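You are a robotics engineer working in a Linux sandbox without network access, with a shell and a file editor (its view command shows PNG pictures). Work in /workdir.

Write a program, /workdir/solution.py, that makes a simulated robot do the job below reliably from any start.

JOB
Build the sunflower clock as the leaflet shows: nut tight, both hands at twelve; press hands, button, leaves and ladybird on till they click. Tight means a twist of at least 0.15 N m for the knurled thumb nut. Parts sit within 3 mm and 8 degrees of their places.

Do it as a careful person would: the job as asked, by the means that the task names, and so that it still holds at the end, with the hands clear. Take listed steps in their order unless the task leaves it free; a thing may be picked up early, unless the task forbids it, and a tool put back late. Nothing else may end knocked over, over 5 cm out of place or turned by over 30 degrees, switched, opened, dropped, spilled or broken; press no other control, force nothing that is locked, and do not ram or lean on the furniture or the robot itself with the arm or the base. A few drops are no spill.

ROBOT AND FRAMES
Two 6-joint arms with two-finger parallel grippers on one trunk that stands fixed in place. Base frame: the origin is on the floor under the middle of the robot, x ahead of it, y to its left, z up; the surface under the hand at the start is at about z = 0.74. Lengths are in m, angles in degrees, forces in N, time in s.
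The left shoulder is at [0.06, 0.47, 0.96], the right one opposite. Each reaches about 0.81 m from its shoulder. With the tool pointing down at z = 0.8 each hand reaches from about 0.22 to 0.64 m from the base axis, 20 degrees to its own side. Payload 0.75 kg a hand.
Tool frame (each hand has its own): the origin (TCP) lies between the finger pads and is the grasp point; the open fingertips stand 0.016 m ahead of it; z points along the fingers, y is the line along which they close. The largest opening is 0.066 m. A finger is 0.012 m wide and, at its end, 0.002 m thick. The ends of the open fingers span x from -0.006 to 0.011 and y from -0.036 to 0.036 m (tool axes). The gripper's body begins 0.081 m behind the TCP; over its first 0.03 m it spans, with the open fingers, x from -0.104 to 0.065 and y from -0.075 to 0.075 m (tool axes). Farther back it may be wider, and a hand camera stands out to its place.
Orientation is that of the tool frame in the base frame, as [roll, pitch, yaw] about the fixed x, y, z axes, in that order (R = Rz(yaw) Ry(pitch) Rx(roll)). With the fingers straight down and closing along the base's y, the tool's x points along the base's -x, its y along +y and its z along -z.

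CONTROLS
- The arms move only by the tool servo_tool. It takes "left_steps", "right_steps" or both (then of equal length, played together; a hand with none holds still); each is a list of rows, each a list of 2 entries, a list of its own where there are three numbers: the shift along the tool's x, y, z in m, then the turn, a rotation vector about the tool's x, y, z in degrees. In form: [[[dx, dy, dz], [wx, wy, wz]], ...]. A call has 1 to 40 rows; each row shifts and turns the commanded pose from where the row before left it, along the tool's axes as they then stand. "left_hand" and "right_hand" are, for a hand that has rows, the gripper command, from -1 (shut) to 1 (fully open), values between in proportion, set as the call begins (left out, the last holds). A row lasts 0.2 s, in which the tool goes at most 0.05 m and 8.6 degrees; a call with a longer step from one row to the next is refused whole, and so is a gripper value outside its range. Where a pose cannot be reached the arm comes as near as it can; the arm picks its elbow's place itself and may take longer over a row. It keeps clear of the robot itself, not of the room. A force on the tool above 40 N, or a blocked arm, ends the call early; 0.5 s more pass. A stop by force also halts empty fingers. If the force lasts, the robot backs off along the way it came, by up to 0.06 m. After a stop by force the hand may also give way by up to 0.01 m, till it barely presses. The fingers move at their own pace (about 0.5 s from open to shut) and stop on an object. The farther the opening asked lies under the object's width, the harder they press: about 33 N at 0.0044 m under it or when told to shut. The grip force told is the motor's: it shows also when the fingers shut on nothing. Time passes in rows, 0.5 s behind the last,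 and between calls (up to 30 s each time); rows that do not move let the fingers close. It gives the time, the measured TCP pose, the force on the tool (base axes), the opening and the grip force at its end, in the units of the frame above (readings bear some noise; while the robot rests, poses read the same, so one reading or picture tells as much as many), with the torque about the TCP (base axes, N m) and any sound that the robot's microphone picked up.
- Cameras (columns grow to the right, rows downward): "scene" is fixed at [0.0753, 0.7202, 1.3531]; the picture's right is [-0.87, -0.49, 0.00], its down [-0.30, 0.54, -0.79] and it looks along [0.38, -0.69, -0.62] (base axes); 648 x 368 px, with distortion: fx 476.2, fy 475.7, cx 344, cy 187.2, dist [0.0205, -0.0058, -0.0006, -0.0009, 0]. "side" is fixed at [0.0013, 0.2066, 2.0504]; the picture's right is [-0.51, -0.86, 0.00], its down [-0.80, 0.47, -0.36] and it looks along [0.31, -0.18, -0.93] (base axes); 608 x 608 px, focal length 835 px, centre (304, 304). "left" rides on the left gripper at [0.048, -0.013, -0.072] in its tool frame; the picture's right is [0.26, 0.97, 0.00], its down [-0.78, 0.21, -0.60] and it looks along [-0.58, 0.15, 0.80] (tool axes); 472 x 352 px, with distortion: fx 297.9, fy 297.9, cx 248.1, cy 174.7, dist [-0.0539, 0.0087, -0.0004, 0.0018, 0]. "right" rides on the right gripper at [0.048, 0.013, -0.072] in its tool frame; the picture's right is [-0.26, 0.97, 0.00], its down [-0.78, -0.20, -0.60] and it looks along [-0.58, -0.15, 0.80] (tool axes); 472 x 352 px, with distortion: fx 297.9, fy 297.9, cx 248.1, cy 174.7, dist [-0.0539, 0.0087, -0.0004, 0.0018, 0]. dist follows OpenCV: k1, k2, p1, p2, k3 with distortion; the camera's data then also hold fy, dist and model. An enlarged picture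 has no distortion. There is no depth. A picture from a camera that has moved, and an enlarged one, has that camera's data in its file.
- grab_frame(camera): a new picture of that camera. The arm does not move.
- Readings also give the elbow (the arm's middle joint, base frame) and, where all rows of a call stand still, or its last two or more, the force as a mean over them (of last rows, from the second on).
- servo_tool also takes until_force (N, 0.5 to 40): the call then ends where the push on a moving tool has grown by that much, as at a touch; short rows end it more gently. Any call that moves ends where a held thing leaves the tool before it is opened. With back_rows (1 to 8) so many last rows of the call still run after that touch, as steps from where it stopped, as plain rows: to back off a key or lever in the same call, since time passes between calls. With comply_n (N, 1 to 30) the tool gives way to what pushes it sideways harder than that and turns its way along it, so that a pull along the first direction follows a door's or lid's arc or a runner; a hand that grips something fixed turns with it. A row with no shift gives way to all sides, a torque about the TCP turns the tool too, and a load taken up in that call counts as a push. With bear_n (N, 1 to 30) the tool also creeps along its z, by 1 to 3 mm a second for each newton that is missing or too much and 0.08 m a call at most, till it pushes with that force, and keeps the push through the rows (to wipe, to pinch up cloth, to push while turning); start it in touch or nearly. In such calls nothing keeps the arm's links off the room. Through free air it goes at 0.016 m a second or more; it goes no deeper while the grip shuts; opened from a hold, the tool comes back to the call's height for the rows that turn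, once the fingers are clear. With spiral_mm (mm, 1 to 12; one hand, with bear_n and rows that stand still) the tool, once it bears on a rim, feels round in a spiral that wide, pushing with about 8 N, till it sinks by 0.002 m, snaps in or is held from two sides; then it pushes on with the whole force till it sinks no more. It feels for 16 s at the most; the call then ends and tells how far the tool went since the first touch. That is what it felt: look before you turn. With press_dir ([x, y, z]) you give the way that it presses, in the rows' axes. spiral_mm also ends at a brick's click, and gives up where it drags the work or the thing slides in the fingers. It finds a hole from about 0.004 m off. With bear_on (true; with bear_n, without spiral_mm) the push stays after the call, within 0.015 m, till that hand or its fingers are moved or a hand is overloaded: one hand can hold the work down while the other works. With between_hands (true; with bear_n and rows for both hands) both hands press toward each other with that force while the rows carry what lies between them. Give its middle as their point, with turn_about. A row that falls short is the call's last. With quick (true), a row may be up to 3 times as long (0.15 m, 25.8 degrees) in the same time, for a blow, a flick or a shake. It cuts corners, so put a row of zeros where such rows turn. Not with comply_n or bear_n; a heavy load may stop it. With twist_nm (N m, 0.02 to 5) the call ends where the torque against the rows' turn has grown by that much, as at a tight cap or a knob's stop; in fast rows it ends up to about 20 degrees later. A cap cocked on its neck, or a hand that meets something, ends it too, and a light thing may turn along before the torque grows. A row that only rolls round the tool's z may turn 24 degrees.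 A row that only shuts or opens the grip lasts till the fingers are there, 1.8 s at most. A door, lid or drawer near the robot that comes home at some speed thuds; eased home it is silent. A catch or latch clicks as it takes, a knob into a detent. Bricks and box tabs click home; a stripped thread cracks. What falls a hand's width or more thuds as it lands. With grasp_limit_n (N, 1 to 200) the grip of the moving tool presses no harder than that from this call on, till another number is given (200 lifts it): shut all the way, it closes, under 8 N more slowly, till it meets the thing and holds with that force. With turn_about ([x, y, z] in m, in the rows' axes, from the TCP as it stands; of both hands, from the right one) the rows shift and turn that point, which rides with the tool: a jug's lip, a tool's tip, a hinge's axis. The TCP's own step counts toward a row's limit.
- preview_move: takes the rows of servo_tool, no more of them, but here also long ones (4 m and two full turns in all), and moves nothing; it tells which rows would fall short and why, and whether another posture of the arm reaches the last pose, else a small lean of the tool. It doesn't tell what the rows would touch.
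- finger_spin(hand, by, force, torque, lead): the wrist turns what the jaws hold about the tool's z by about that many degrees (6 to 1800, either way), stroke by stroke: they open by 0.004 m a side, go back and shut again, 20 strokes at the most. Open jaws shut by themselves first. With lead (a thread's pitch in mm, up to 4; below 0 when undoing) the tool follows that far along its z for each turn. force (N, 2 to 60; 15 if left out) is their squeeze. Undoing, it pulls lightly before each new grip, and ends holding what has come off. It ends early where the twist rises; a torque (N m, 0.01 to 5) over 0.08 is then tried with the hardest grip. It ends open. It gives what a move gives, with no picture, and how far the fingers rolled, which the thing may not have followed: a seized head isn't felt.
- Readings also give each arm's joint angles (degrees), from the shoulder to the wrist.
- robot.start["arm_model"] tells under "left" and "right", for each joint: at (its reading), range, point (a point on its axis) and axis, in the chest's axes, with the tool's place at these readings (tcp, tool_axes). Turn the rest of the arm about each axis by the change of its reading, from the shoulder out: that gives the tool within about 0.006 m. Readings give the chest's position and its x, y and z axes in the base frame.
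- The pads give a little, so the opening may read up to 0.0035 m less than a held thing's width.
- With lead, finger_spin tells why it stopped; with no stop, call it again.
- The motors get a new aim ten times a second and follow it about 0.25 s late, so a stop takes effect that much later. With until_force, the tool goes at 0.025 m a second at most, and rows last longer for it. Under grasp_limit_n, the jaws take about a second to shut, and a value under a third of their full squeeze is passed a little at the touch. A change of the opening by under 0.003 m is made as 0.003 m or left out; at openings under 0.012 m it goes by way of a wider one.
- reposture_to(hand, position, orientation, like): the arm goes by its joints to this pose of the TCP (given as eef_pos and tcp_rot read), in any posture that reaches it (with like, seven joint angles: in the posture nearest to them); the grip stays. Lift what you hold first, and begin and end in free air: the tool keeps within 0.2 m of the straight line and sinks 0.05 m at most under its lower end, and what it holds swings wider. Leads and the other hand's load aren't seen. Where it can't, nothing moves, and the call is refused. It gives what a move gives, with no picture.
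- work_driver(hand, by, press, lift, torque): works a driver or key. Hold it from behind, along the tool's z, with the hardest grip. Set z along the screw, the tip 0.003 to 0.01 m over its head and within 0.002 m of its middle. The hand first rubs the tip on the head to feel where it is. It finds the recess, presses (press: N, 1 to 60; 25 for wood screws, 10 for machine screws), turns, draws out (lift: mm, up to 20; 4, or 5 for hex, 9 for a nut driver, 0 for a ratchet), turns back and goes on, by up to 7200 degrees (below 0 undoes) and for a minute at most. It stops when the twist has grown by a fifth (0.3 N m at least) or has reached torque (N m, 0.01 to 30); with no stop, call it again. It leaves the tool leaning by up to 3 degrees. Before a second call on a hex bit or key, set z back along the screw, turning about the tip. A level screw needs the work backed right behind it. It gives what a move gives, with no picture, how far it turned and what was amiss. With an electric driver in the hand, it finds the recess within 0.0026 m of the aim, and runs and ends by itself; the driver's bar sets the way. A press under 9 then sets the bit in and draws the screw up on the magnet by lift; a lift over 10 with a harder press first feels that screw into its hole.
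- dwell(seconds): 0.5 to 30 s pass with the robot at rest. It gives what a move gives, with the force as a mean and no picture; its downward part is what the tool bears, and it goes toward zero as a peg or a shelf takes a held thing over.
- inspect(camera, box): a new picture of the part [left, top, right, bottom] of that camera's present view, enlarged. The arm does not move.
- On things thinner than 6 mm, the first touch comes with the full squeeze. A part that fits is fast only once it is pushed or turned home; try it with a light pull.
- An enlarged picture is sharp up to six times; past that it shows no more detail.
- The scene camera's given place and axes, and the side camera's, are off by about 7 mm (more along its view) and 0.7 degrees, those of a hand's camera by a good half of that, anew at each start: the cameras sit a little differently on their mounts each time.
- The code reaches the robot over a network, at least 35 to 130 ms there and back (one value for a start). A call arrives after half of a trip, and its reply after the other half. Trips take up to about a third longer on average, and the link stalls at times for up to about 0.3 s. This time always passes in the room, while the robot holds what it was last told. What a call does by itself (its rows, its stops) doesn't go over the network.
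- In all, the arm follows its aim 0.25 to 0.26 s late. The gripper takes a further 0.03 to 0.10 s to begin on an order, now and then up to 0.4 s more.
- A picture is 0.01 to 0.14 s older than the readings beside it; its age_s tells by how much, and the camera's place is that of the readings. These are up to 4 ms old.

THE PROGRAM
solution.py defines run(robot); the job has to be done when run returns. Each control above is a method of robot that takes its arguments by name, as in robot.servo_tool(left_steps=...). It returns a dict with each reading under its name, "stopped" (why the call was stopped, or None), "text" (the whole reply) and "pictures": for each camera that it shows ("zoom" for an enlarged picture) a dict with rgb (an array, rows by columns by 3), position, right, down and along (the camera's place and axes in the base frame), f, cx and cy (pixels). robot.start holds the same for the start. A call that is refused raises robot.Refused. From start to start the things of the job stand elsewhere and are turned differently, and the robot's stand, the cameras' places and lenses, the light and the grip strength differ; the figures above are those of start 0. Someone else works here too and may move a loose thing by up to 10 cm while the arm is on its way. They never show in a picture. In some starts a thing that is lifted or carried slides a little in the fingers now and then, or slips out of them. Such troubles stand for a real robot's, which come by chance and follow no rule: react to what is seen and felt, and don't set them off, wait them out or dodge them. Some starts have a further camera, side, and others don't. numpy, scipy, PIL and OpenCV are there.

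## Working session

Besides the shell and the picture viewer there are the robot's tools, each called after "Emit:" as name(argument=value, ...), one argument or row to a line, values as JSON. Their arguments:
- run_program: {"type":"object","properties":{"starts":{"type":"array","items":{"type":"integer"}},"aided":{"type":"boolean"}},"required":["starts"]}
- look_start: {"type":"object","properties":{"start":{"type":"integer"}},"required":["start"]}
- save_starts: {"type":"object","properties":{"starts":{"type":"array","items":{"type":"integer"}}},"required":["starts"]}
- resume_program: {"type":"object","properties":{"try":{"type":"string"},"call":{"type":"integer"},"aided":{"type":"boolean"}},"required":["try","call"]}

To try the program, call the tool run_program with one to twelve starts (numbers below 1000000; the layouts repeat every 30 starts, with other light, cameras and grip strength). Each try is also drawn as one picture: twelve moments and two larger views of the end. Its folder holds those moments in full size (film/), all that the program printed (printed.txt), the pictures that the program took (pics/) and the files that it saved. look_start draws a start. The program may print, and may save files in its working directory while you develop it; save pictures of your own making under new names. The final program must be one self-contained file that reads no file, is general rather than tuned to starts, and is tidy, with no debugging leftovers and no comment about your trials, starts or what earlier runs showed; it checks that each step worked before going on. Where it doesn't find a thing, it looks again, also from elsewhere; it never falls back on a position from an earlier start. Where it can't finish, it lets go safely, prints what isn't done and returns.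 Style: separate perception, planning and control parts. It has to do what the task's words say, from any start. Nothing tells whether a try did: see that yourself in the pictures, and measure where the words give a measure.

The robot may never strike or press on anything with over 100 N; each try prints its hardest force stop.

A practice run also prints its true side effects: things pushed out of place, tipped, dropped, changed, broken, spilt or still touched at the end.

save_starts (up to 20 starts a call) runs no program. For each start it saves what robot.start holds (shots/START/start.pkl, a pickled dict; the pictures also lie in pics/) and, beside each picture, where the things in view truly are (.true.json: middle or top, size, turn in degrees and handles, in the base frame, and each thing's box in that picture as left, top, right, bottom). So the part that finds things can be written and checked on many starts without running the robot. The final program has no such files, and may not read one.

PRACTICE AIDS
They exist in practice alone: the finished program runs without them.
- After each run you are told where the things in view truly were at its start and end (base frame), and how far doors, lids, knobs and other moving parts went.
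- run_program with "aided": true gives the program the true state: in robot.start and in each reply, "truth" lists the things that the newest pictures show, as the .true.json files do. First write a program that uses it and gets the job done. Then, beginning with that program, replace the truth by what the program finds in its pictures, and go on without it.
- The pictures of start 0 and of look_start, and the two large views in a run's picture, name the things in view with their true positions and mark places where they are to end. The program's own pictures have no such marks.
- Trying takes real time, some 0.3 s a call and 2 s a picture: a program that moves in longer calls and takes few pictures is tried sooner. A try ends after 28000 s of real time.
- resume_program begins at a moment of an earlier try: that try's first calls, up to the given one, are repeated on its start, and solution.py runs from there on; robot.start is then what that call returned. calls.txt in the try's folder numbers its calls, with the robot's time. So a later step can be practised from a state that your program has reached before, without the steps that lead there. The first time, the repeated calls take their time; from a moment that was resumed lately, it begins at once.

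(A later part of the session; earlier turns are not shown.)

```bash
cd /workdir; cat src/40_arm*
```

```text
# =============================================================================
# Control: one arm with its hand and camera
# =============================================================================

def camera_pose(picture):
    return pose_of(picture['position'], nearest_rotation(np.c_[picture['right'], picture['down'], picture['along']]))


class Arm:
    """Moves one hand to true poses.

    Each joint's reading has a bias. With that known, the readings give the anchor of the frame `tool`; fits to the
    pictures correct the rest. The joints also stay behind their command, which is learned from the moves themselves.
    """
    PLAY = np.radians([0.11, 0.9, 0.33, 0.25, 0.25, 0.25])
    SAG = np.radians([0, 1.25, 0.25, 0, 0, 0])
    SPARE = np.radians([[1], [-1]])
    ROW_SHIFT, ROW_TURN, ROWS = 0.04, 7.5 * DEG, 40
    STILL = [[0, 0, 0], [0, 0, 0]]

    def __init__(self, robot, side):
        start = robot.start
        self.robot, self.side = robot, side
        chest = pose_of(start['chest position'], nearest_rotation(np.array(start['chest axes']).T))
        self.kinematics = Kinematics(start['arm_model'][side], chest)
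        lens = start['pictures'][side]
        self.focal, self.centre = lens['f'], np.array([lens['cx'], lens['cy']])
        self.picture_size = np.array(lens['rgb'].shape[1::-1])
        self.joints = self.kinematics.zero
        self.tool = Frame(np.eye(4))
        self.reset(np.zeros(6))
        self.told_camera = inverse(self.read_pose(start)) @ camera_pose(lens)
        self.camera = Frame(self.told_camera, self.tool)
        self.fingers = {s: Body([finger_shape(s), finger_root(s)], Frame(np.eye(4), self.tool)) for s in (-1, 1)}
        self.bodies = [Body([PALM], self.tool), *self.fingers.values()]
        self.clicks = 0
        self.note(start)
        self.lead, self.slack = -self.SAG, self.PLAY
        self.command = self.joints + self.lead

    # -- readings ---------------------------------------------------------------------------------------------------

    def read_pose(self, reply):
        angles = reply[f'{self.side}_tcp_rot']
        return pose_of(reply[f'{self.side}_eef_pos'], Rotation.from_euler('xyz', angles, degrees=True).as_matrix())

    def note(self, reply):
        self.reply = reply
        self.clicks += any('snap' in line or 'click' in line for line in reply['text'].splitlines() if 'heard' in line)
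        self.gap = reply[f'{self.side}_finger_gap']
        for side, finger in self.fingers.items():
            finger.frame.local = flat_pose(0, side * self.gap / 2)
        self.note_pose(self.read_pose(reply), np.radians(reply[f'{self.side}_joint angles'])[self.kinematics.real])

    def note_pose(self, read_pose, near):
        self.joints = self.kinematics.solve(read_pose, near)
        self.tool.local, self.tool.anchor = self.true_pose(self.joints), self.kinematics.pose(self.joints + self.bias)

    def reset(self, bias):
        """Sets the bias and drops the correction, which holds only near the posture in which it was measured."""
        self.bias = bias
        self.tool.local = self.tool.anchor = self.kinematics.pose(self.joints + bias)

    def correction(self):
        return self.tool.local @ inverse(self.tool.anchor)

    def true_pose(self, joints):
        return self.correction() @ self.kinematics.pose(joints + self.bias)

    def joints_for(self, pose, near=None):
        """The joint readings at which the tool truly has that pose, or comes nearest to it."""
        pose = inverse(self.correction()) @ pose
        near = self.kinematics.rough_posture(pose) if near is None else near + self.bias
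        return self.kinematics.solve(pose, near, self.kinematics.limits + self.bias + self.SPARE) - self.bias

    @property
    def pose(self):
        return self.tool.local

    def picture(self, points=None):
        """A picture that is enlarged to the given points."""
        full = self.picture_size
        corner, size = np.zeros(2), full
        if points is not None:
            local = apply(inverse(self.camera.world()), points)
            pixels = self.centre + self.focal * local[:, :2] / np.maximum(local[:, 2:], 0.01)
            low, high = np.clip([pixels.min(0), pixels.max(0)], 0, full)
            size = full * np.clip(((high - low) / full).max(), 1 / 6, 1)
            corner = np.clip((low + high - size) / 2, 0, full - size)
        box = [int(round(value)) for value in (*corner, *(corner + size))]
        picture = self.robot.inspect(camera=self.side, box=box)['pictures']['zoom']
        self.note_pose(camera_pose(picture) @ inverse(self.told_camera), self.joints)
        return View(picture, self.camera)

    # -- moves ------------------------------------------------------------------------------------------------------

    def rows(self, commands, pace=1.0):
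        """The rows that take the command through these joint angles."""
        rows, pose = [], self.kinematics.pose(self.command)
        for command in commands:
            step = step_between(pose, self.kinematics.pose(command))
            count = max(norm(step[:3]) / self.ROW_SHIFT, norm(step[3:]) / self.ROW_TURN,
                        np.abs(command - self.command).max() / self.ROW_TURN) / pace
            for joints in np.linspace(self.command, command, int(count) + 2)[1:]:
                step = step_between(pose, self.kinematics.pose(joints))
                rows.append([step[:3].tolist(), np.degrees(step[3:]).tolist()])
                pose = nudge(pose, step)
            self.command = command
        return rows

    def play(self, rows, **options):
        """Plays the rows; returns whether they all ran as given."""
        for first in range(0, len(rows), self.ROWS):
            self.note(self.robot.servo_tool(**{f'{self.side}_steps': rows[first:first + self.ROWS]}, **options))
            if self.reply['stopped']:
                self.command = self.joints
                return False
            if 'out of reach' in self.reply['text']:
                self.command = self.joints + self.lead
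                return False
        return True

    def follow(self, path, pace=1.0, free=True):
        """Goes through these joint angles.

        A joint that is to move is commanded ahead by its slack; one that is not rests in the middle of it. In free
        air, what the joints fall short by is made up for next time.
        """
        commands, before, ways = [], self.joints, np.zeros(6)
        for joints in path:
            moving = np.abs(joints - before) > 0.04 * DEG
            ways, before = np.where(moving, np.sign(joints - before), ways), np.where(moving, joints, before)
            commands.append(joints + self.lead + ways * self.slack)
        ran = self.play(self.rows(commands, pace))
        if ran and free:
            short = np.clip(path[-1] - self.joints, -DEG, DEG) * np.abs(ways)
            self.lead = self.lead + 0.4 * short
            self.slack = np.clip(self.slack + 0.12 * short * ways, 0.6 * self.PLAY, 1.5 * self.PLAY)
        return ran

    def line(self, pose, start=None):
        """The joint angles along the straight way to the pose."""
        path = [self.joints if start is None else start]
        origin = self.true_pose(path[0])
        step = step_between(origin, pose)
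        for share in np.linspace(0, 1, int(norm(step[:3]) / 0.03) + 2)[1:]:
            path.append(self.joints_for(nudge(origin, step * share), path[-1]))
        return path[1:]

    def glide(self, pose, pace=1.0, free=True):
        return self.follow(self.line(pose), pace, free)

    # -- fine moves of a point that is given in the tool's frame --------------------------------------------------------

    def levers(self, point):
        """How the point moves with each joint."""
        pose, jacobian = self.kinematics.forward(self.joints + self.bias)
        return jacobian[:3] + np.cross(jacobian[3:].T, pose[:3, :3] @ point).T

    def dip_way(self, point):
        """How the point moves for each metre that the shoulder alone lowers it."""
        lever = self.levers(point)[:, 1]
        return -lever / lever[2]

    def dip(self, point, depth, free=True):
        """Lowers the point by the shoulder alone, which leaves out the scatter of the other joints."""
        self.follow([self.joints - np.eye(6)[1] * depth / self.levers(point)[2, 1]], 0.06, free)

    def wrist_step(self, point, shift):
        """The step of the two wrist joints, which are the finest, that shifts the point sideways."""
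        return np.r_[0, 0, 0, np.linalg.solve(self.levers(point)[:2, 3:5], shift[:2]), 0]

    def settle(self, goal, point, sideways, upward):
        """Brings the point to where the goal has it, within these tolerances, in as many moves as that takes."""
        for count in range(12):
            miss = apply(goal, point) - apply(self.pose, point)
            askew = norm(turn_vector(inverse(goal) @ self.pose)) > (1.5 + 0.2 * count) * DEG
            if askew or norm(miss[:2]) > 4 * MM or abs(miss[2]) > 12 * MM:
                self.glide(goal, 0.25)
            elif abs(miss[2]) > upward:
                self.dip(point, -miss[2])
            elif norm(miss[:2]) > sideways:
                self.follow([self.joints + self.wrist_step(point, miss)])
            else:
                return

    def feel(self, point, reach, sink):
        """Rubs the point to and fro in a star, under the push of a dip, till it has sunk that far."""
        middle, floor = self.command, apply(self.pose, point)[2] - sink
        for angles in np.arange(12).reshape(-1, 2) * 75 * DEG:
            steps = [self.wrist_step(point, reach * heading(angle)) for angle in angles]
            steps = [share * step + np.sign(share * step) * self.slack for step in steps for share in (1, 0, -1, 0)]
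            self.play(self.rows([middle + step for step in steps], 0.06))
            if self.reply['stopped'] or apply(self.pose, point)[2] < floor:
                return

    # -- turning, pressing and gripping -------------------------------------------------------------------------------

    def roll_to(self, angle, pace=1.0, **options):
        """Turns the hand about its own axis, to that reading of the last joint."""
        return self.play(self.rows([np.r_[self.command[:5], angle]], pace), **options)

    def press(self, force):
        """Presses straight down with that force, and lets up again."""
        lower = self.joints_for(shifted(self.pose, -MM * UP), self.joints)
        way = unit(step_between(self.kinematics.pose(self.joints), self.kinematics.pose(lower))[:3])
        self.play([self.STILL] * 15, bear_n=force, press_dir=way.tolist())
        self.command = self.joints + self.lead

    def set_gap(self, gap):
        self.play([self.STILL] * 2, **{f'{self.side}_hand': float(np.clip(2 * gap / FULL_OPENING - 1, -1, 1))})

    def grip(self, force=200):
        self.play([self.STILL] * 2, **{f'{self.side}_hand': -1.0}, grasp_limit_n=force)
```

```bash
cd /workdir; cat src/50_job*
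```

```text
# =============================================================================
# Control: finding, carrying and setting down
# =============================================================================

class Setback(Exception):
    """A step has not worked; the text says how."""


def require(condition, complaint):
    if not condition:
        raise Setback(complaint)


class Handler:
    """Finds the parts, and moves them about on the table."""
    REST = (0.30, 0.50, 1.05)
    VIEWPOINTS = ([(0.40, 0.28, 1.03), (0.22, 0.30, 1.03), (0.22, 0.10, 1.03), (0.38, 0.12, 1.03),
                   (0.42, 0.18, 0.97, 90), (0.28, 0.06, 0.93, 20)],
                  [(0.30, 0.38, 1.03), (0.30, 0.20, 1.03, -30), (0.42, 0.05, 1.03), (0.20, 0.02, 1.03),
                   (0.30, 0.25, 1.0, 60)])
    SOFT_GRIP = 14

    def __init__(self, robot):
        self.arms = [Arm(robot, side) for side in ('left', 'right')]
        self.scene = Scene(self.arms)
        self.planner = None
        self.origins = {}

    def other(self, arm):
        return self.arms[arm is self.arms[0]]

    def calibrate(self, arm):
        for gap, slack in ((FULL_OPENING, 4), (25 * MM, 1)):
            arm.set_gap(gap)
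            self.scene.calibrate(arm, slack)

    def survey(self):
        """Looks for all loose parts afresh, and again from elsewhere while one is in doubt."""
        scene = self.scene
        for arm in self.arms:
            self.rest(arm)
            arm.set_gap(FULL_OPENING)
        scene.forget_loose()
        for viewpoints in self.VIEWPOINTS:
            for arm in self.arms:
                for viewpoint in viewpoints:
                    arm.glide(Planner.viewpoint(arm, *viewpoint))
                    scene.spot(arm)
                arm.glide(Planner.viewpoint(arm, *self.REST))
            if all(part.certainty > 0.7 for part in scene.parts.values() if part.loose):
                break
        require(scene.stalk.certainty, 'the stalk is not to be seen')
        scene.biases_known = True
        scene.map_strangers()
        self.planner = self.planner or Planner(scene)

    def travel(self, arm, goal, load=None):
        arm.reset(arm.bias)
        arm.follow(self.planner.way(arm, goal, load))
        require(not arm.reply['stopped'] and norm(arm.pose[:3, 3] - goal[:3, 3]) < 0.03, 'a move has ended early')

    def rest(self, arm):
        goal = Planner.viewpoint(arm, *self.REST)
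        if self.planner is None:
            arm.glide(goal)
        elif norm(arm.pose[:3, 3] - goal[:3, 3]) > 0.05:
            self.travel(arm, goal)

    def sight(self, arm, part, doubt):
        return self.scene.sight(arm, part, doubt) or self.scene.sight(arm, part, 2.5 * doubt)

    def take(self, part, move, force=None):
        """Closes the fingers on a resting part."""
        arm, name = move.arm, part.kind.name
        self.rest(self.other(arm))
        self.travel(arm, shifted(part.pose @ move.hold, 0.07 * UP))
        arm.set_gap(opening_for(move.pinch))
        require(self.sight(arm, part, 10 * MM), f'the {name} is not where it was')
        arm.settle(shifted(part.pose @ move.hold, 0.02 * UP), FINGERTIPS, 2 * MM, 6 * MM)
        require(self.sight(arm, part, 3 * MM), f'the {name} is lost from sight')
        for _ in range(4):
            arm.settle(part.pose @ move.hold, FINGERTIPS, 0.9 * MM, MM)
            self.sight(arm, part, 2 * MM)
            error = apply(inverse(part.pose @ move.hold) @ arm.pose, FINGERTIPS) - FINGERTIPS
            if np.abs(error).max() < 1.3 * MM:
                break
        arm.grip(force or (self.SOFT_GRIP if move.pinch.width > 45 else 200))
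        require(-6 < arm.gap / MM - move.pinch.width < 3, f'the fingers have missed the {name}')
        self.scene.sight(arm, part, 3 * MM)
        self.origins[part] = replace(move, goal=part.pose)
        part.frame.attach(arm.tool)

    def holds(self, arm, part):
        return arm.gap / MM > 0.6 * self.origins[part].pinch.width

    def check_hold(self, arm, part):
        """Measures the part in the fingers, where it may have slid."""
        require(self.holds(arm, part), f'the {part.kind.name} has slipped out')
        require(any(self.scene.sight_held(arm, part, doubt * MM) for doubt in (2, 6)), f'the {part.kind.name} has slid')

    def pick(self, part, move):
        self.take(part, move)
        move.arm.glide(shifted(move.arm.pose, 0.03 * UP))
        self.check_hold(move.arm, part)

    def set_down(self, part, move):
        arm = move.arm
        arm.glide(shifted(move.goal @ inverse(part.frame.local), -0.004 * UP), 0.3, free=False)
        arm.set_gap(opening_for(move.pinch))
        part.lay_flat()
        arm.glide(shifted(arm.pose, 0.05 * UP))

    def shift(self, part, move):
        """Carries the part to the goal; the stalk is slid there once it bears other parts."""
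        require(move, f'there is no way to move the {part.kind.name}')
        if self.scene.riding(part.frame):
            self.take(part, move)
        else:
            self.pick(part, move)
            self.travel(move.arm, shifted(move.goal @ inverse(part.frame.local), 0.02 * UP), part)
            self.check_hold(move.arm, part)
        self.set_down(part, move)
        require(self.sight(move.arm, part, 6 * MM), f'the {part.kind.name} does not lie where it was put')

    def relay(self, part):
        """Moves the part to a place from which it can be built in, or nearer to that."""
        move = self.planner.parking(part, may_displace=part.radius > 0.05)
        require(move, f'there is no place for the {part.kind.name}')
        covered = footprint(part.kind, move.goal)
        for other in self.planner.waiting():
            if other is not part and self.planner.gap(other, covered) < 5 * MM:
                self.shift(other, self.planner.parking(other, [covered]))
        self.shift(part, move)

    def make_room(self, margin):
        for part in self.planner.waiting():
            if self.planner.gap(part, clock_footprint(self.planner.site, part.kind)) < margin:
                self.relay(part)

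    def place_stalk(self, kind):
        """Sees to it that the stalk lies where the hands can do that step, with room for the clock."""
        planner, stalk = self.planner, self.scene.stalk
        for _ in range(4):
            if planner.stalk_is_handy(kind):
                break
            planner.choose_site()
            self.make_room(planner.CLOCK_MARGIN)
            move = planner.transfer(stalk, [planner.site], (0, 15, 25, 33))
            if self.scene.riding(stalk.frame) or (move and move.cost < 14):
                self.shift(stalk, move)
            else:
                self.relay(stalk)
        require(planner.stalk_is_handy(kind), 'the stalk lies out of reach')
        planner.site = stalk.pose
        self.make_room(planner.CLOCK_MARGIN / 2)

    def let_go(self, arm):
        """Frees the hand: a part that is on its post or on the table stays there, any other goes back to where it lay."""
        for part in self.scene.riding(arm.tool):
            origin = self.origins[part]
            if not self.holds(arm, part):
                part.forget()
            elif is_on_post(part, self.scene.stalk):
                part.frame.attach(self.scene.stalk.frame)
            elif part.pose[2, 3] < TABLE_Z + 6 * MM:
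                part.lay_flat()
            else:
                arm.follow(self.planner.way(arm, shifted(origin.goal @ inverse(part.frame.local), 0.02 * UP), part))
                self.set_down(part, origin)
        arm.set_gap(min(arm.gap + 10 * MM, FULL_OPENING))
        arm.glide(shifted(arm.pose, UP * max(TABLE_Z + 0.14 - arm.pose[2, 3], 0)))


# =============================================================================
# Control: putting a part on its post
# =============================================================================

def is_on_post(part, stalk):
    place = apply(inverse(stalk.pose), part.pose[:3, 3]) / MM
    return part is not stalk and norm(place[:2] - part.kind.seat[:2]) < 4 and place[2] < part.kind.gates[0] - 1


def is_home(part, above):
    """Whether a part on its post sits as the leaflet shows, and at most that far above where it should rest."""
    kind, pose = part.kind, part.frame.local
    offset = pose[:3, 3] - part.on_post(kind.rest * MM)[:3, 3]
    turned_by = wrap(yaw_of(pose), kind.period * DEG) if kind.period else 0
    return (norm(offset[:2]) < 2.2 * MM and -2.5 * MM < offset[2] < above and abs(turned_by) < 5 * DEG
            and tilt_of(pose) < (3.5 if part.radius > 0.025 else 7) * DEG)


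class Fitting:
    """One hand brings a part to its seat on the stalk while the other looks on from the side."""
    PRESSES = (20, 26, 30)

    def __init__(self, handler, part, move):
        self.handler, self.scene, self.stalk = handler, handler.scene, handler.scene.stalk
        self.part, self.move = part, move
        self.arm, self.observer = move.arm, handler.other(move.arm)
        self.seat = inverse(self.stalk.pose) @ move.goal
        self.clicks = self.arm.clicks

    def offset(self):
        """Where the part is from its seat."""
        return step_between(self.stalk.pose @ self.seat, self.part.pose)

    def height(self):
        return self.seat[2, 3] + self.offset()[2]

    def hole(self):
        """The foot of the part's hole in the tool's frame."""
        return self.part.frame.local[:3, 3]

    def has_clicked(self):
        return self.arm.clicks > self.clicks

    def hover(self, height):
        """The tool's pose that has the part over its seat, at that height on the stalk."""
        return self.stalk.pose @ shifted(self.seat, (height - self.seat[2, 3]) * UP) @ inverse(self.part.frame.local)

    def post_observer(self):
        handler, target = self.handler, apply(self.stalk.pose, self.seat[:3, 3] + 0.015 * UP)
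        self.observer.set_gap(FULL_OPENING)
        busy = [self.arm.pose, self.hover(self.seat[2, 3])]
        handler.travel(self.observer, handler.planner.lookout(self.observer, target, busy))
        self.scene.sight(self.observer, self.stalk, 6 * MM, lying(0.5, 0.3))

    def droops(self):
        """The poses that the part takes if it swings about the line between the fingertips."""
        return [pose_of(FINGERTIPS, turn((0, angle * DEG, 0))) @ pose_of(-FINGERTIPS) @ self.part.frame.local
                for angle in ((3, -3, 7, -7) if self.part.kind in (RING, DIAL) else ())]

    def look(self):
        """Measures the part against the clock; a hand that has lost the clock from sight looks for it again."""
        arms = (self.arm, self.observer)
        for slack in (floating(0.4, 0.8), floating(2, 4)):
            witnesses = self.scene.watch(arms, self.part, slack, self.droops())
            if witnesses == arms:
                break
            for arm in set(arms).difference(witnesses):
                self.scene.sight(arm, self.stalk, 12 * MM, lying(0.5, 0.3) if witnesses else None)
        require(self.handler.holds(self.arm, self.part), f'the {self.part.kind.name} has slipped out')
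        return witnesses

    def run(self):
        handler, part, arm = self.handler, self.part, self.arm
        if part.loose:
            handler.pick(part, self.move)
            handler.travel(arm, self.hover((part.kind.gates[0] + 18) * MM), part)
            handler.check_hold(arm, part)
            require(handler.sight(arm, self.stalk, 10 * MM), 'the stalk is not where it was')
        else:
            handler.take(part, self.move)
        self.post_observer()
        require(self.look(), f'the {part.kind.name} is lost from sight')
        for gate in part.kind.gates:
            self.pass_gate(gate * MM)
        self.lower()
        for force in self.PRESSES:
            if part.kind.clicks and not self.has_clicked():
                arm.press(force)
                self.look()
        self.release()

    def pass_gate(self, gate):
        """Takes the part down past a tip or a shoulder of the post, feeling for the hole where it is caught."""
        past = gate - (3 if self.part.kind in (RING, DIAL) else 1.5) * MM
        for attempt in range(8):
            if self.height() < past:
                return
            if attempt % 2 == 0 and (attempt or self.height() > gate + MM):
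                self.aim(gate)
            self.arm.dip(self.hole(), self.height() - gate + 6 * MM, free=False)
            if attempt or self.height() > past:
                self.arm.feel(self.hole(), (2.2 + 0.2 * attempt) * MM, 2 * MM)
            require(self.look(), f'the {self.part.kind.name} is lost from sight')
        require(self.height() < past, f'the {self.part.kind.name} does not go on')

    def aim(self, gate):
        """Brings the hole just above the gate, to where a dip of the arm takes it through."""
        def goal():
            return shifted(self.hover(gate), -3 * MM * self.arm.dip_way(self.hole()))

        if self.height() > gate + 10 * MM:
            self.arm.settle(shifted(goal(), 3 * MM * UP), self.hole(), 1.5 * MM, 3 * MM)
            self.look()
        self.arm.settle(goal(), self.hole(), 0.6 * MM, 1.8 * MM)

    def lower(self):
        """Takes the part down till it rests, and turns it the right way."""
        rest = self.part.kind.rest * MM
        for _ in range(3):
            if self.height() < rest + 2.5 * MM and abs(self.offset()[5]) < 1.5 * DEG:
                return
            self.arm.glide(self.hover(min(rest - 2 * MM, self.height())), 0.25, free=False)
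            if not self.look():
                return

    def release(self):
        """Lets go, and measures where the part has come to rest."""
        arms, part = (self.arm, self.observer), self.part
        self.arm.set_gap((self.move.pinch.width + 8) * MM)
        part.frame.attach(self.stalk.frame)
        self.arm.glide(shifted(self.arm.pose, 0.03 * UP), 0.5)
        if not (self.scene.find_on_post(arms, part) or self.scene.sight(self.arm, part, 10 * MM)):
            part.forget()
            raise Setback(f'the {part.kind.name} is not on its post')
        if is_home(part, (0.7 if part.kind.clicks and not self.has_clicked() else 1.8) * MM):
            part.frame.anchor = part.on_post(part.kind.rest * MM)


# =============================================================================
# Control: running the nut down
# =============================================================================

class Tightening:
    """One hand holds the stalk by its stem, and the other turns the nut, stroke by stroke."""
    STROKES = 24
    SWING = 135 * DEG
    TWIST = 0.25

    def __init__(self, handler):
        self.handler, self.scene = handler, handler.scene
        self.stalk, self.nut = self.scene.stalk, self.scene.parts[NUT]
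        stem = apply(self.stalk.pose, np.array([STEM_END.x, STEM_END.y, 0]) * MM)
        self.holder, self.turner = sorted(handler.arms, key=lambda arm: norm(arm.kinematics.shoulder - stem))

    def look(self):
        arms, nut = (self.turner, self.holder), self.nut
        for _ in range(2):
            if self.scene.watch(arms, nut, [0.3, 0.3, 1, 0.3, 0.3, 5]):
                nut.frame.anchor = nut.on_post(NUT.seat[2] * MM + np.clip(self.gap(), 0, NUT.thread * MM))
                return
            for arm in arms:
                self.scene.sight(arm, self.stalk, 10 * MM)
        raise Setback('the thumb nut is lost from sight')

    def gap(self):
        """How far the nut is from the disc."""
        return self.nut.frame.local[2, 3] - NUT.seat[2] * MM

    def round_nut(self, yaw):
        """The tool's pose that has the nut between the fingertips and on the wrist's axis."""
        hold = hold_of(Pinch(3, 0, max(3 - self.gap() / MM, 1.5), 0, 26), 0)
        return flat_pose(*self.nut.pose[:3, 3], yaw) @ hold

    def centre(self):
        turner = self.turner
        for _ in range(3):
            self.look()
            goal = self.round_nut(yaw_of(turner.pose @ HANGING))
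            miss = norm(apply(goal, FINGERTIPS) - apply(turner.pose, FINGERTIPS))
            turner.settle(goal, FINGERTIPS, MM, 1.2 * MM)
            if miss < 5 * MM:
                return

    def stroke(self):
        """Turns the nut as far as the wrist goes; returns whether the twist has stopped it."""
        turner = self.turner
        turner.roll_to(-self.SWING)
        self.centre()
        turner.grip()
        if turner.gap > 20 * MM:
            turner.roll_to(self.SWING, twist_nm=self.TWIST)
        stopped = turner.gap > 20 * MM and 'torque' in (turner.reply['stopped'] or '')
        turner.set_gap(40 * MM)
        return stopped

    def run(self):
        handler, holder, turner = self.handler, self.holder, self.turner
        handler.take(self.stalk, Move(0, holder, STEM_END, hold_of(STEM_END, 42)), handler.SOFT_GRIP)
        facing = bearing_of(turner.kinematics.shoulder - self.nut.pose[:3, 3])
        handler.travel(turner, shifted(self.round_nut(facing), 0.06 * UP))
        turner.set_gap(40 * MM)
        require(self.scene.sight(turner, self.stalk, 6 * MM, lying(0.5, 0.3)), 'the stalk is not where it was')
        turner.settle(shifted(self.round_nut(facing), 0.015 * UP), FINGERTIPS, 2 * MM, 4 * MM)
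        tight = any(self.stroke() and self.gap() < 1.5 * MM for _ in range(self.STROKES))
        require(tight, 'the thumb nut does not get tight')
        self.nut.frame.local = self.nut.frame.anchor = self.nut.on_post(NUT.seat[2] * MM)
        for arm in (turner, holder):
            handler.let_go(arm)


# =============================================================================
# Control: the job
# =============================================================================

class Job:
    SETBACKS = 10

    def __init__(self, robot):
        self.troubles = (Setback, robot.Refused)
        self.handler = Handler(robot)
        self.scene = self.handler.scene
        self.tight = False

    def undone(self):
        return [kind for kind in STEPS if not self.scene.parts[kind].seated or (kind is NUT and not self.tight)]

    def build_in(self, part):
        handler = self.handler
        require(part.certainty, f'the {part.kind.name} is not to be seen')
        for attempt in range(4):
            move = handler.planner.mounting(part)
            if not part.loose or (move and move.cost < 7 + 2 * attempt):
                break
            handler.relay(part)
        for _ in range(3):
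            move = handler.planner.mounting(part)
            require(move, f'the {part.kind.name} lies out of reach')
            Fitting(handler, part, move).run()
            if part.seated:
                return
        raise Setback(f'the {part.kind.name} is not home')

    def step(self, kind):
        part = self.scene.parts[kind]
        self.handler.place_stalk(kind)
        if part.seated:
            Tightening(self.handler).run()
            self.tight = True
        else:
            self.build_in(part)

    def attempt(self, action, *arguments):
        """Runs the action; returns whether it went well, and says so if it did not."""
        try:
            action(*arguments)
        except self.troubles as trouble:
            print(f'Setback: {trouble}.')
            return False
        return True

    def build(self):
        self.handler.survey()
        while self.undone():
            self.step(self.undone()[0])

    def run(self):
        handler = self.handler
        for arm in handler.arms:
            self.attempt(handler.calibrate, arm)
        for _ in range(self.SETBACKS):
            if self.attempt(self.build):
                break
            for arm in handler.arms:
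                self.attempt(handler.let_go, arm)
        for arm in handler.arms:
            self.attempt(handler.rest, arm)
        undone = ', '.join(kind.name for kind in self.undone())
        print(f'Not done: {undone}.' if undone else 'The clock is built.')


def run(robot):
    Job(robot).run()
```

```bash
cd /workdir; cat dev/hook.py dev/x0.py dev/build.sh dev/sum.sh dev/show.sh
```

```text
# ---- development hook ----
import os, pickle, time, sys, traceback
np.set_printoptions(precision=2, suppress=True, linewidth=220)
class Dev:
    calls = 0; truth = {}; log = None; images = 0; job = None; overlays = True; shots = None
def note(*words):
    print(f'[{Dev.calls}]', *[f'{w:.2f}' if isinstance(w, float) else w for w in words], file=Dev.log, flush=True)
class Spy:
    def __init__(self, robot):
        self.robot = robot; self.start = robot.start; self.Refused = robot.Refused; self.absorb(robot.start)
    def absorb(self, r):
        for t in r.get('truth') or []: Dev.truth[t['name']] = dict(t, call=Dev.calls)
    def __getattr__(self, name):
        def call(**kw):
            Dev.calls += 1
            r = getattr(self.robot, name)(**kw); self.absorb(r)
            if name == 'inspect' and Dev.shots is not None:
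                Dev.shots.append(dict(r['pictures']['zoom'], rgb=cv2.imencode('.png', r['pictures']['zoom']['rgb'])[1]))
            if name not in ('inspect', 'grab_frame'):
                side = kw.get('hand') or ('left' if 'left_steps' in kw else 'right')
                opts = {k: (round(v, 2) if isinstance(v, float) else v) for k, v in kw.items() if 'steps' not in k}
                extra = [l for l in r['text'].split('\n') if not l.startswith(('left_', 'right_', 'clock', 'chest', 'left joints', 'right joints'))]
                note('  .', name[:6], side[0], len(kw.get(side + '_steps', [])), opts or '', 't', r.get('clock'), 'F', r.get(side + '_contact_force'),
                     r.get(side + '_mean force', ''), 'M', r.get(side + '_moment'), 'gap', r.get(side + '_finger_gap') * 1e3, 'STOP ' + r['stopped'] if r['stopped'] else '', ' | '.join(extra))
            return r
        return call
def _picture(fit, label):
    return np.hstack([draw(v, fit.outlines, 1, f'{Dev.calls} {label} ' + ' '.join(f'{fit.support(g, v)[0]:.2f}' for g in fit.groups)) for v in fit.views])
def _overlay(fit, label):
    Dev.images += 1
    if Dev.overlays: cv2.imwrite(f'ov/{Dev.calls:04d}_{Dev.images:04d}_{label}.jpg', _picture(fit, label), [1, 88])
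_keep = Fit.keep
def _spy_keep(self, *a, **k):
    names = '+'.join(g[0].kind.name.split()[0] if hasattr(g[0], 'kind') else 'f' for g in self.groups)
    label = sys._getframe(1).f_code.co_name + '_' + names
    _overlay(self, label); shares = ' '.join(f'{self.support(g, v)[0]:.2f}' for v in self.views for g in self.groups)
    kept = _keep(self, *a, **k)
    note('  ~' if kept else '  ? FAILED', label, shares, 'tries', getattr(self, 'rounds', 0))
    return kept
Fit.keep = _spy_keep
_refine = Fit.refine
def _spy_refine(self, *a):
    self.rounds = getattr(self, 'rounds', 0) + 1
    return _refine(self, *a)
Fit.refine = _spy_refine
def _traced(cls, name):
    f = getattr(cls, name)
    def g(self, *a, **k):
        words = [x.kind.name if isinstance(x, Part) else x.name if isinstance(x, Kind) else x.side if isinstance(x, Arm) else
                 f'{x.arm.side} tilt {np.arccos(-x.hold[2, 2]) / DEG:.0f} cost {x.cost:.1f}' if isinstance(x, Move) else '' for x in a]
        note('>>', name, *words)
        try: return f(self, *a, **k)
        except Setback as e:
            if not hasattr(e, 'told'): note('!! setback', name, e); e.told = True
            raise
    setattr(cls, name, g)
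_follow = Arm.follow; MOVES = []
def _spy_follow(self, path, pace=1.0, free=True):
    b, c = self.joints.copy(), self.command.copy(); ran = _follow(self, path, pace, free)
    MOVES.append(dict(call=Dev.calls, side=self.side, before=b, c0=c, path=np.array(path), command=self.command.copy(), after=self.joints.copy(), free=free, ran=ran, pace=pace, lead=self.lead.copy()))
    return ran
Arm.follow = _spy_follow
def compare(job, kinds=None):
    for name, t in Dev.truth.items():
        if name in KINDS and (kinds is None or KINDS[name] in kinds):
            p = job.scene.parts.get(KINDS[name])
            if p is None: note('   missing', name); continue
            d = step_between(truth_pose(t), p.pose) / U; per = p.kind.period
            note('   ', name, f'cert {p.certainty:.2f}', (p.pose[:3, 3] - truth_pose(t)[:3, 3]) / MM, f'{wrap(d[5], per) if per else 0:.1f}', 'at', t['call'], t['centre'], t['foot_top_z'], 'tilt', t['tilt'])
import io
def dumps(thing):
    solids = {id(k.solids): i for i, k in enumerate(KIT)}
    class P(pickle.Pickler):
        def persistent_id(self, o):
            if isinstance(o, Kind): return ('kind', KIT.index(o))
            if isinstance(o, list) and id(o) in solids: return ('solids', solids[id(o)])
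            if isinstance(o, Spy) or type(o).__name__ == 'Replay': return ('robot', 0)
            if isinstance(o, ColourView): return ('none', 0)
            if isinstance(o, type) and o.__name__ == 'Refused': return ('refused', 0)
            if isinstance(o, dict) and 'clock' in o and 'text' in o: return ('reply', repr({k: v for k, v in o.items() if k in ('stopped', 'text')}))
            if isinstance(o, type) and globals().get(o.__name__) is o and o.__module__ == Job.__module__: return ('class', o.__name__)
        def reducer_override(self, o):
            if type(o).__module__ == Job.__module__ and not isinstance(o, type) and not callable(o): return (object.__new__, (type(o),), o.__dict__)
            return NotImplemented
    f = io.BytesIO(); P(f).dump(thing); return f.getvalue()
def loads(data, robot):
    class Q(pickle.Unpickler):
        def persistent_load(self, k):
            return {'kind': lambda: KIT[k[1]], 'solids': lambda: KIT[k[1]].solids, 'robot': lambda: robot, 'none': lambda: None, 'refused': lambda: robot.Refused, 'reply': lambda: eval(k[1]), 'class': lambda: globals()[k[1]]}[k[0]]()
    return Q(io.BytesIO(data)).load()
def checkpoint(job, name):
    open(f'state_{Dev.calls:04d}_{name}.pkl', 'wb').write(dumps(job))
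def restore(path, robot):
    Dev.calls = int(os.path.basename(path).split('_')[1])
    return loads(open(path, 'rb').read(), robot)
def _recorded(name):
    f = getattr(Scene, name)
    def g(self, *a, **k):
        if Dev.shots is not None: return f(self, *a, **k)
        state = dumps((self, a, k)); Dev.shots = []; first = Dev.calls + 1
        try: return f(self, *a, **k)
        finally:
            what = next((x.kind.name.split()[0] for x in a if isinstance(x, Part)), '')
            pickle.dump((name, state, Dev.shots, dict(Dev.truth)), open(f'rec/{first:04d}_{name}_{what}.pkl', 'wb')); Dev.shots = None
    setattr(Scene, name, g)
def _after(cls, name, fn):
    f = getattr(cls, name)
    def g(self, *a, **k):
        try: return f(self, *a, **k)
        finally: fn(self, *a)
    setattr(cls, name, g)
def true_state(job):
    job.handler.arms[0].robot.grab_frame(camera='scene')
    T = {KINDS[n]: t for n, t in Dev.truth.items() if n in KINDS}
    if STALK not in T: return
    S = truth_pose(T[STALK]); note('   truth stalk', S[:3, 3] / MM, yaw_of(S) / DEG, 'tilt', T[STALK]['tilt'], 'mine', job.scene.stalk.pose[:3, 3] / MM, yaw_of(job.scene.stalk.pose) / DEG)
    for k in STEPS:
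        if k in T:
            r = inverse(S) @ truth_pose(T[k]); p = job.scene.parts[k]
            if r[2, 3] > 5 * MM or T[k]['tilt'] > 3 or not p.loose:
                if k is Dev.current or Dev.current is None: note('   truth', k.name, r[:3, 3] / MM, f'{yaw_of(r) / DEG:.1f}', 'tilt', T[k]['tilt'], 'age', Dev.calls - T[k]['call'], 'mine', p.frame.local[:3, 3] / MM, f'{yaw_of(p.frame.local) / DEG:.1f} {tilt_of(p.frame.local) / DEG:.1f}')
def _stepped(job, kind):
    Dev.current = kind
    if Dev.truth: true_state(job)
    if sys.exc_info()[0] is None:
        checkpoint(job, kind.name.split()[0] + ('_tight' if kind is NUT and job.tight else ''))
def _surveyed(h):
    if Dev.truth: h.arms[0].robot.grab_frame(camera='scene')
    words = []
    for k, p in h.scene.parts.items():
        t = next((t for n, t in Dev.truth.items() if KINDS.get(n) is k), None)
        if p.loose: words.append(f'{k.name[:4]} {p.certainty:.2f}' + (f'/{norm((p.pose - truth_pose(t))[:3, 3]) / MM:.0f}' if t else ''))
    note('   found', *words, 'offsets', *[np.degrees(a.bias).round(1) for a in h.arms])
def run(robot):
    os.makedirs('ov', exist_ok=True); os.makedirs('rec', exist_ok=True); Dev.log = open('log.txt', 'w'); t0 = time.time()
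    for cls, names in ((Handler, 'survey take set_down relay place_stalk let_go'), (Job, 'step'), (Fitting, 'post_observer lower release'), (Tightening, 'stroke')):
        for name in names.split(): _traced(cls, name)
    _after(Job, 'step', _stepped); _after(Handler, 'survey', _surveyed)
    _after(Fitting, 'look', lambda f: note('   at', (f.offset() / U).round(1), f'h {f.height() / MM:.1f}', 'corr', *[(step_between(a.tool.anchor, a.pose) / U).round(1) for a in (f.arm, f.observer)]))
    _after(Fitting, 'pass_gate', lambda f, g: note(f'   gate {g / MM:.0f} end'))
    _after(Arm, 'settle', lambda a, goal, point, *t: note('   settled', ((apply(a.pose, point) - apply(goal, point)) / MM).round(1), f'{norm(turn_vector(inverse(goal) @ a.pose)) / DEG:.1f}'))
    _after(Arm, 'feel', lambda a, *t: note('   felt'))
    _after(Scene, 'find_on_post', lambda s, arms, p: note('   on post', (p.frame.local[:3, 3] / MM).round(1), f'yaw {yaw_of(p.frame.local) / DEG:.1f} tilt {tilt_of(p.frame.local) / DEG:.1f}'))
    _after(Tightening, 'look', lambda t: note('   nut', (t.nut.frame.local[:3, 3] / MM).round(1), 'tool', (step_between(t.round_nut(yaw_of(t.turner.pose @ HANGING)), t.turner.pose) / U).round(1)))
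    _after(Handler, 'check_hold', lambda h, arm, part: note('   hold', (step_between(inverse(h.origins[part].hold), part.frame.local) / U).round(1), f'gap {arm.gap / MM:.1f}'))
    for name in ('sight', 'sight_held', 'spot', 'watch', 'calibrate', 'review'):
        if hasattr(Scene, name): _recorded(name)
    try: experiment(Spy(robot))
    except Exception:
        note(traceback.format_exc()); print(traceback.format_exc()[-150:])
    pickle.dump(MOVES, open('moves.pkl', 'wb'))
    print('calls', Dev.calls, 'real', round(time.time() - t0), 'cpu', round(time.process_time()))
Dev.current = None
def experiment(robot):
    Job.SETBACKS = 4
    job = Job(robot); job.run()
    Dev.current = None
    if Dev.truth: true_state(job)
#!/bin/bash
# usage: dev/build.sh [experiment.py]
cd /workdir
if [ -z "$1" ]; then cat src/*.py > solution.py; else cat src/*.py dev/common.py dev/hook.py "$1" > solution.py; fi
python3 -m py_compile solution.py && wc -l solution.py
#!/bin/bash
# usage: sum.sh run...
for r in "$@"; do echo "== $r"; grep -E '>> step|!!|found|truth|Traceback|Error' /workdir/runs/$r/log.txt | grep -v 'truth stalk' | sed 's/  */ /g; s/ offsets.*//' | cut -c1-${W:-150}; done
#!/bin/bash
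# usage: show.sh run from to [a|s]   a = all lines, s = short (no fit lines)
awk -F'[][]' -v a=$2 -v b=$3 '$2>=a && $2<=b' /workdir/runs/$1/log.txt | case "$4" in a) cat;; s) grep -v '  ~ ' | awk '!/  \. / || /STOP|heard|reach|bear_n/';; *) awk '!/  \. / || /STOP|heard|reach|bear_n/';; esac | sed 's/  */ /g; s/\[ /[/g; s/ \]/]/g' | cut -c1-${W:-170}
```

```bash
cd /workdir; dev/show.sh 024_start9 640 720 | head -90
```

```text
[641] ~ watch_minute+stalk 0.83 0.82 0.57 0.82 tries 2
[641] at [1.3 -4.7 36.9 -1.1 -0.4 0.1] h 115.9 corr [0.3 0.4 -1.3 0. 0.1 0.1] [-1.2 0. 0.4 -0.2 -0.2 0.]
[644] settled [-1.3 -0.1 1.1] 0.2
[646] ~ watch_minute+stalk 0.83 0.83 0.59 0.80 tries 2
[646] at [-0. -1.7 22.7 -0.3 0.1 -0.2] h 101.7 corr [0.4 0.4 -1. 0.1 0.2 0.1] [-1. -0.1 0.1 -0.2 -0.2 0.1]
[648] settled [0.3 0.1 -1.7] 0.5
[651] felt
[653] ? FAILED watch_minute+stalk 0.20 0.81 0.30 0.76 tries 3
[653] ? FAILED watch_minute+stalk 0.28 0.84 tries 3
[653] ? FAILED watch_minute+stalk 0.29 0.73 tries 3
[654] ~ sight_stalk 0.75 tries 1
[655] ~ sight_stalk 0.81 tries 1
[657] ? FAILED watch_minute+stalk 0.35 0.81 0.47 0.72 tries 3
[657] ~ watch_minute+stalk 0.45 0.80 tries 3
[658] ~ sight_stalk 0.78 tries 1
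[658] at [-2.6 -9.5 13.2 6.7 -3.2 -1.6] h 92.2 corr [0.1 0.1 -1. 0. -0. -0.] [-1.1 -1.8 0.3 -0.6 -0.2 -0.1]
[658] gate 94 end
[669] settled [0.4 -0.2 0.2] 1.2
[672] ? FAILED watch_minute+stalk 0.15 0.09 0.23 0.70 tries 3
[672] ? FAILED watch_minute+stalk 0.24 0.10 tries 3
[672] ? FAILED watch_minute+stalk 0.22 0.72 tries 3
[673] ~ sight_stalk 0.78 tries 2
[674] ~ sight_stalk 0.80 tries 1
[676] ? FAILED watch_minute+stalk 0.16 0.74 0.37 0.73 tries 3
[676] ? FAILED watch_minute+stalk 0.30 0.73 tries 3
[676] ? FAILED watch_minute+stalk 0.37 0.76 tries 3
[677] ~ sight_stalk 0.77 tries 1
[678] ~ sight_stalk 0.81 tries 1
[678] at [-2.6 -17.5 3.1 1.5 -0.6 2.] h 82.1 corr [0.1 0.1 -0.9 0. -0. 0.] [0. -0. 0.1 -0.5 -0.2 0.2]
[678] gate 88 end
[678] !! setback step the minute hand is lost from sight
[679] truth stalk [329.95 -16.43 740.] -170.00 tilt 0 mine [328.59 -15.23 740.] -169.60
[679] truth minute hand [-0.44 -23.61 76.] 2.0 tilt 49 age 0 mine [5.2 -0.13 19.38] -38.9 173.2
[679] >> let_go left
[681] >> let_go right
[682] >> set_down minute hand right tilt 0 cost 2.9
[683] . servo_ r 3 t 879.90 F [1.6, 0.2, 2.3] M [-0.13, 0.02, 0.04] gap 16.80 right hand out of reach, approached as far as the arm can: row 2 (row 2: the arm would meet 
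[687] >> survey
[690] !! setback survey a move has ended early
[691] found stal 0.92/3 minu 0.95/8 butt 1.00/1 leav 0.90/2 lady 0.94/2 offsets [1.7 0.2 0.3 -3.5 -1.6 3.6] [-1.1 -0.2 0.5 2.6 0.6 -0.2]
[691] >> let_go left
[693] >> let_go right
[695] >> survey
[697] !! setback survey a move has ended early
[698] found stal 0.92/3 minu 0.95/8 butt 1.00/1 leav 0.90/2 lady 0.94/2 offsets [1.7 0.2 0.3 -3.5 -1.6 3.6] [-1.1 -0.2 0.5 2.6 0.6 -0.2]
[698] >> let_go left
[700] >> let_go right
[702] >> survey
[704] !! setback survey a move has ended early
[705] found stal 0.92/3 minu 0.95/8 butt 1.00/1 leav 0.90/2 lady 0.94/2 offsets [1.7 0.2 0.3 -3.5 -1.6 3.6] [-1.1 -0.2 0.5 2.6 0.6 -0.2]
[705] >> let_go left
[707] >> let_go right
[711] truth stalk [329.95 -17.43 740.] -170.00 tilt 0 mine [328.59 -15.23 740.] -169.60
[711] truth large petal ring [-0.12 -0.41 22.] 0.0 tilt 0 age 0 mine [0.04 -0.06 22.03] -0.9 0.0
[711] truth numbered petal ring [-0.12 -0.41 33.] 0.0 tilt 0 age 0 mine [0.09 -0.09 32.97] -0.5 0.0
[711] truth seed disc [0.05 0.57 44.] 8.0 tilt 0 age 0 mine [-0. 0.33 44.] 90.1 0.0
[711] truth thumb nut [-0.12 -0.41 56.] 153.0 tilt 0 age 0 mine [-0.06 -0.28 56.] -29.9 0.0
[711] truth hour hand [-0.02 -0.13 69.] 1.0 tilt 0 age 0 mine [-0.07 0.11 69.01] 0.4 0.0
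```

```bash
cd /workdir; dev/show.sh 024_start19 655 745 | head -90
```

```text
[655] felt
[657] ~ watch_minute+stalk 0.81 0.82 0.76 0.76 tries 1
[657] at [-3.1 -2.1 14.8 0.8 0.7 -0.6] h 93.8 corr [1.4 -0.5 -0.5 0.1 -0. 0.2] [-1.4 0.9 1.1 -0.6 0.1 -0.3]
[664] felt
[666] ~ watch_minute+stalk 0.87 0.82 0.74 0.69 tries 1
[666] at [-5.2 -4.3 14.8 1. 1. -0.5] h 93.8 corr [1.7 -0.8 -0.5 0.1 -0. 0.2] [-1. 0.9 0.8 -0.6 0.2 -0.3]
[669] settled [0. -0.5 -1.6] 0.4
[676] felt
[678] ~ watch_minute+stalk 0.85 0.82 0.72 0.77 tries 1
[678] at [-3.2 -1.6 14.5 0.6 0.4 -0.1] h 93.5 corr [1.7 -0.6 -0.7 0.1 0. 0.2] [-0.7 1.1 0.7 -0.6 0.1 -0.3]
[685] felt
[687] ~ watch_minute+stalk 0.76 0.83 0.72 0.75 tries 1
[687] at [-5.9 -5. 14.4 0.9 0.6 -0.2] h 93.4 corr [2.4 -0.3 -0.6 0.1 -0. 0.2] [-0.3 1.2 0.4 -0.7 0.2 -0.3]
[689] settled [-0.1 0.2 -1.3] 0.4
[696] felt
[698] ~ watch_minute+stalk 0.81 0.85 0.71 0.75 tries 3
[698] at [-8. -7.5 7.9 1.6 -0.4 1.2] h 86.9 corr [6. 3.3 -0.4 -0.1 0.1 -0.3] [0.6 4. -0.5 -1.1 0.4 -0.7]
[698] gate 94 end
[701] ~ watch_minute+stalk 0.86 0.80 0.72 0.71 tries 1
[701] at [-7.3 -8.4 -0.4 2. -1.1 1.9] h 78.6 corr [4.8 2.1 -0.5 -0.1 0.1 -0.2] [0.6 3.2 -0.3 -0.9 0.3 -0.6]
[701] gate 88 end
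[701] >> lower
[704] ~ watch_minute+stalk 0.81 0.83 0.74 0.79 tries 3
[704] at [-7. -8.5 -0.3 -0.2 -0.2 1.5] h 78.7 corr [7.1 3.7 0.2 -0.1 0.3 -0.5] [0.9 4.6 -0.3 -1.1 0.3 -0.8]
[707] ~ watch_minute+stalk 0.84 0.82 0.78 0.78 tries 3
[707] at [-6.8 -8.6 -0.1 -0.5 0.3 1.6] h 78.9 corr [8.2 4.7 0.2 -0.2 0.3 -0.6] [1.7 5.4 -0.7 -1.2 0.3 -0.8]
[710] ~ watch_minute+stalk 0.85 0.84 0.74 0.71 tries 2
[710] at [-6.2 -8.8 -0. -0.5 0.5 2.] h 79.0 corr [8.7 4.9 0.4 -0.2 0.4 -0.7] [2.1 5.6 -1.2 -1.3 0.4 -0.9]
[711] . servo_ r 15 {'bear_n': 20, 'press_dir': [-0.033015336300811174, -0.051224647081691145, 0.9981412841378222]} t 1014.40 F [-3.9, -5.3, 19.9] [-1.49, -2.17, 16.63] M
[713] ~ watch_minute+stalk 0.89 0.80 0.78 0.77 tries 2
[713] at [-6.5 -9.1 0.1 -0.4 2.2 1.7] h 79.1 corr [2.8 -0.2 -0.1 -0. -0.1 -0.1] [-0.9 1.2 0.7 -0.7 0.2 -0.4]
[714] . servo_ r 15 {'bear_n': 26, 'press_dir': [-0.06107260670740761, -0.07569506565991879, 0.995258958133361]} t 1019.70 F [-3.3, -5.7, 26.9] [-3.38, -5.42, 26.1] M [-0
[716] ~ watch_minute+stalk 0.89 0.77 0.77 0.74 tries 2
[716] at [-6.5 -9.2 0.2 -0.4 3. 1.8] h 79.2 corr [0.4 -1.7 -0.4 0. -0.2 0.2] [-1.8 -0.4 1.1 -0.5 0.1 -0.2]
[717] . servo_ r 15 {'bear_n': 30, 'press_dir': [-0.07435497794229456, -0.08685654513318679, 0.993442136122043]} t 1024.80 F [-2.4, -3.4, 31.4] [-3.65, -5.41, 31.59] M [-
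[719] ~ watch_minute+stalk 0.89 0.75 0.78 0.74 tries 2
[719] at [-6.5 -9.2 0.2 -0.4 3.3 2.] h 79.2 corr [-0.2 -2.4 -0.8 0. -0.3 0.3] [-2.1 -0.7 1.4 -0.4 0.1 -0.1]
[719] >> release
[720] . servo_ r 2 {'right_hand': -0.21} t 1028.50 F [-0.9, -2.3, -0.3] [-0.88, -1.66, 0.51] M [0.15, -0.03, 0.0] gap 25.90 right hand out of reach, approached as far as 
[723] ? FAILED watch_minute+stalk 0.26 0.79 0.65 0.76 tries 5
[723] ? FAILED watch_minute+stalk 0.34 0.82 tries 5
[723] ~ watch_minute+stalk 0.57 0.69 tries 5
[723] on post [0. 0.1 69.1] yaw -0.1 tilt 0.7
[723] >> take minute hand right tilt 0 cost 3.2
[725] !! setback take a move has ended early
[726] truth stalk [335. -45.29 740.] -179.00 tilt 0 mine [338.57 -38.51 740.01] -178.44
[726] truth minute hand [-3.46 44.89 39.] 136.0 tilt 110 age 0 mine [0. 0.11 69.06] -0.1 0.7
[726] >> let_go left
[728] >> let_go right
[730] >> survey
```

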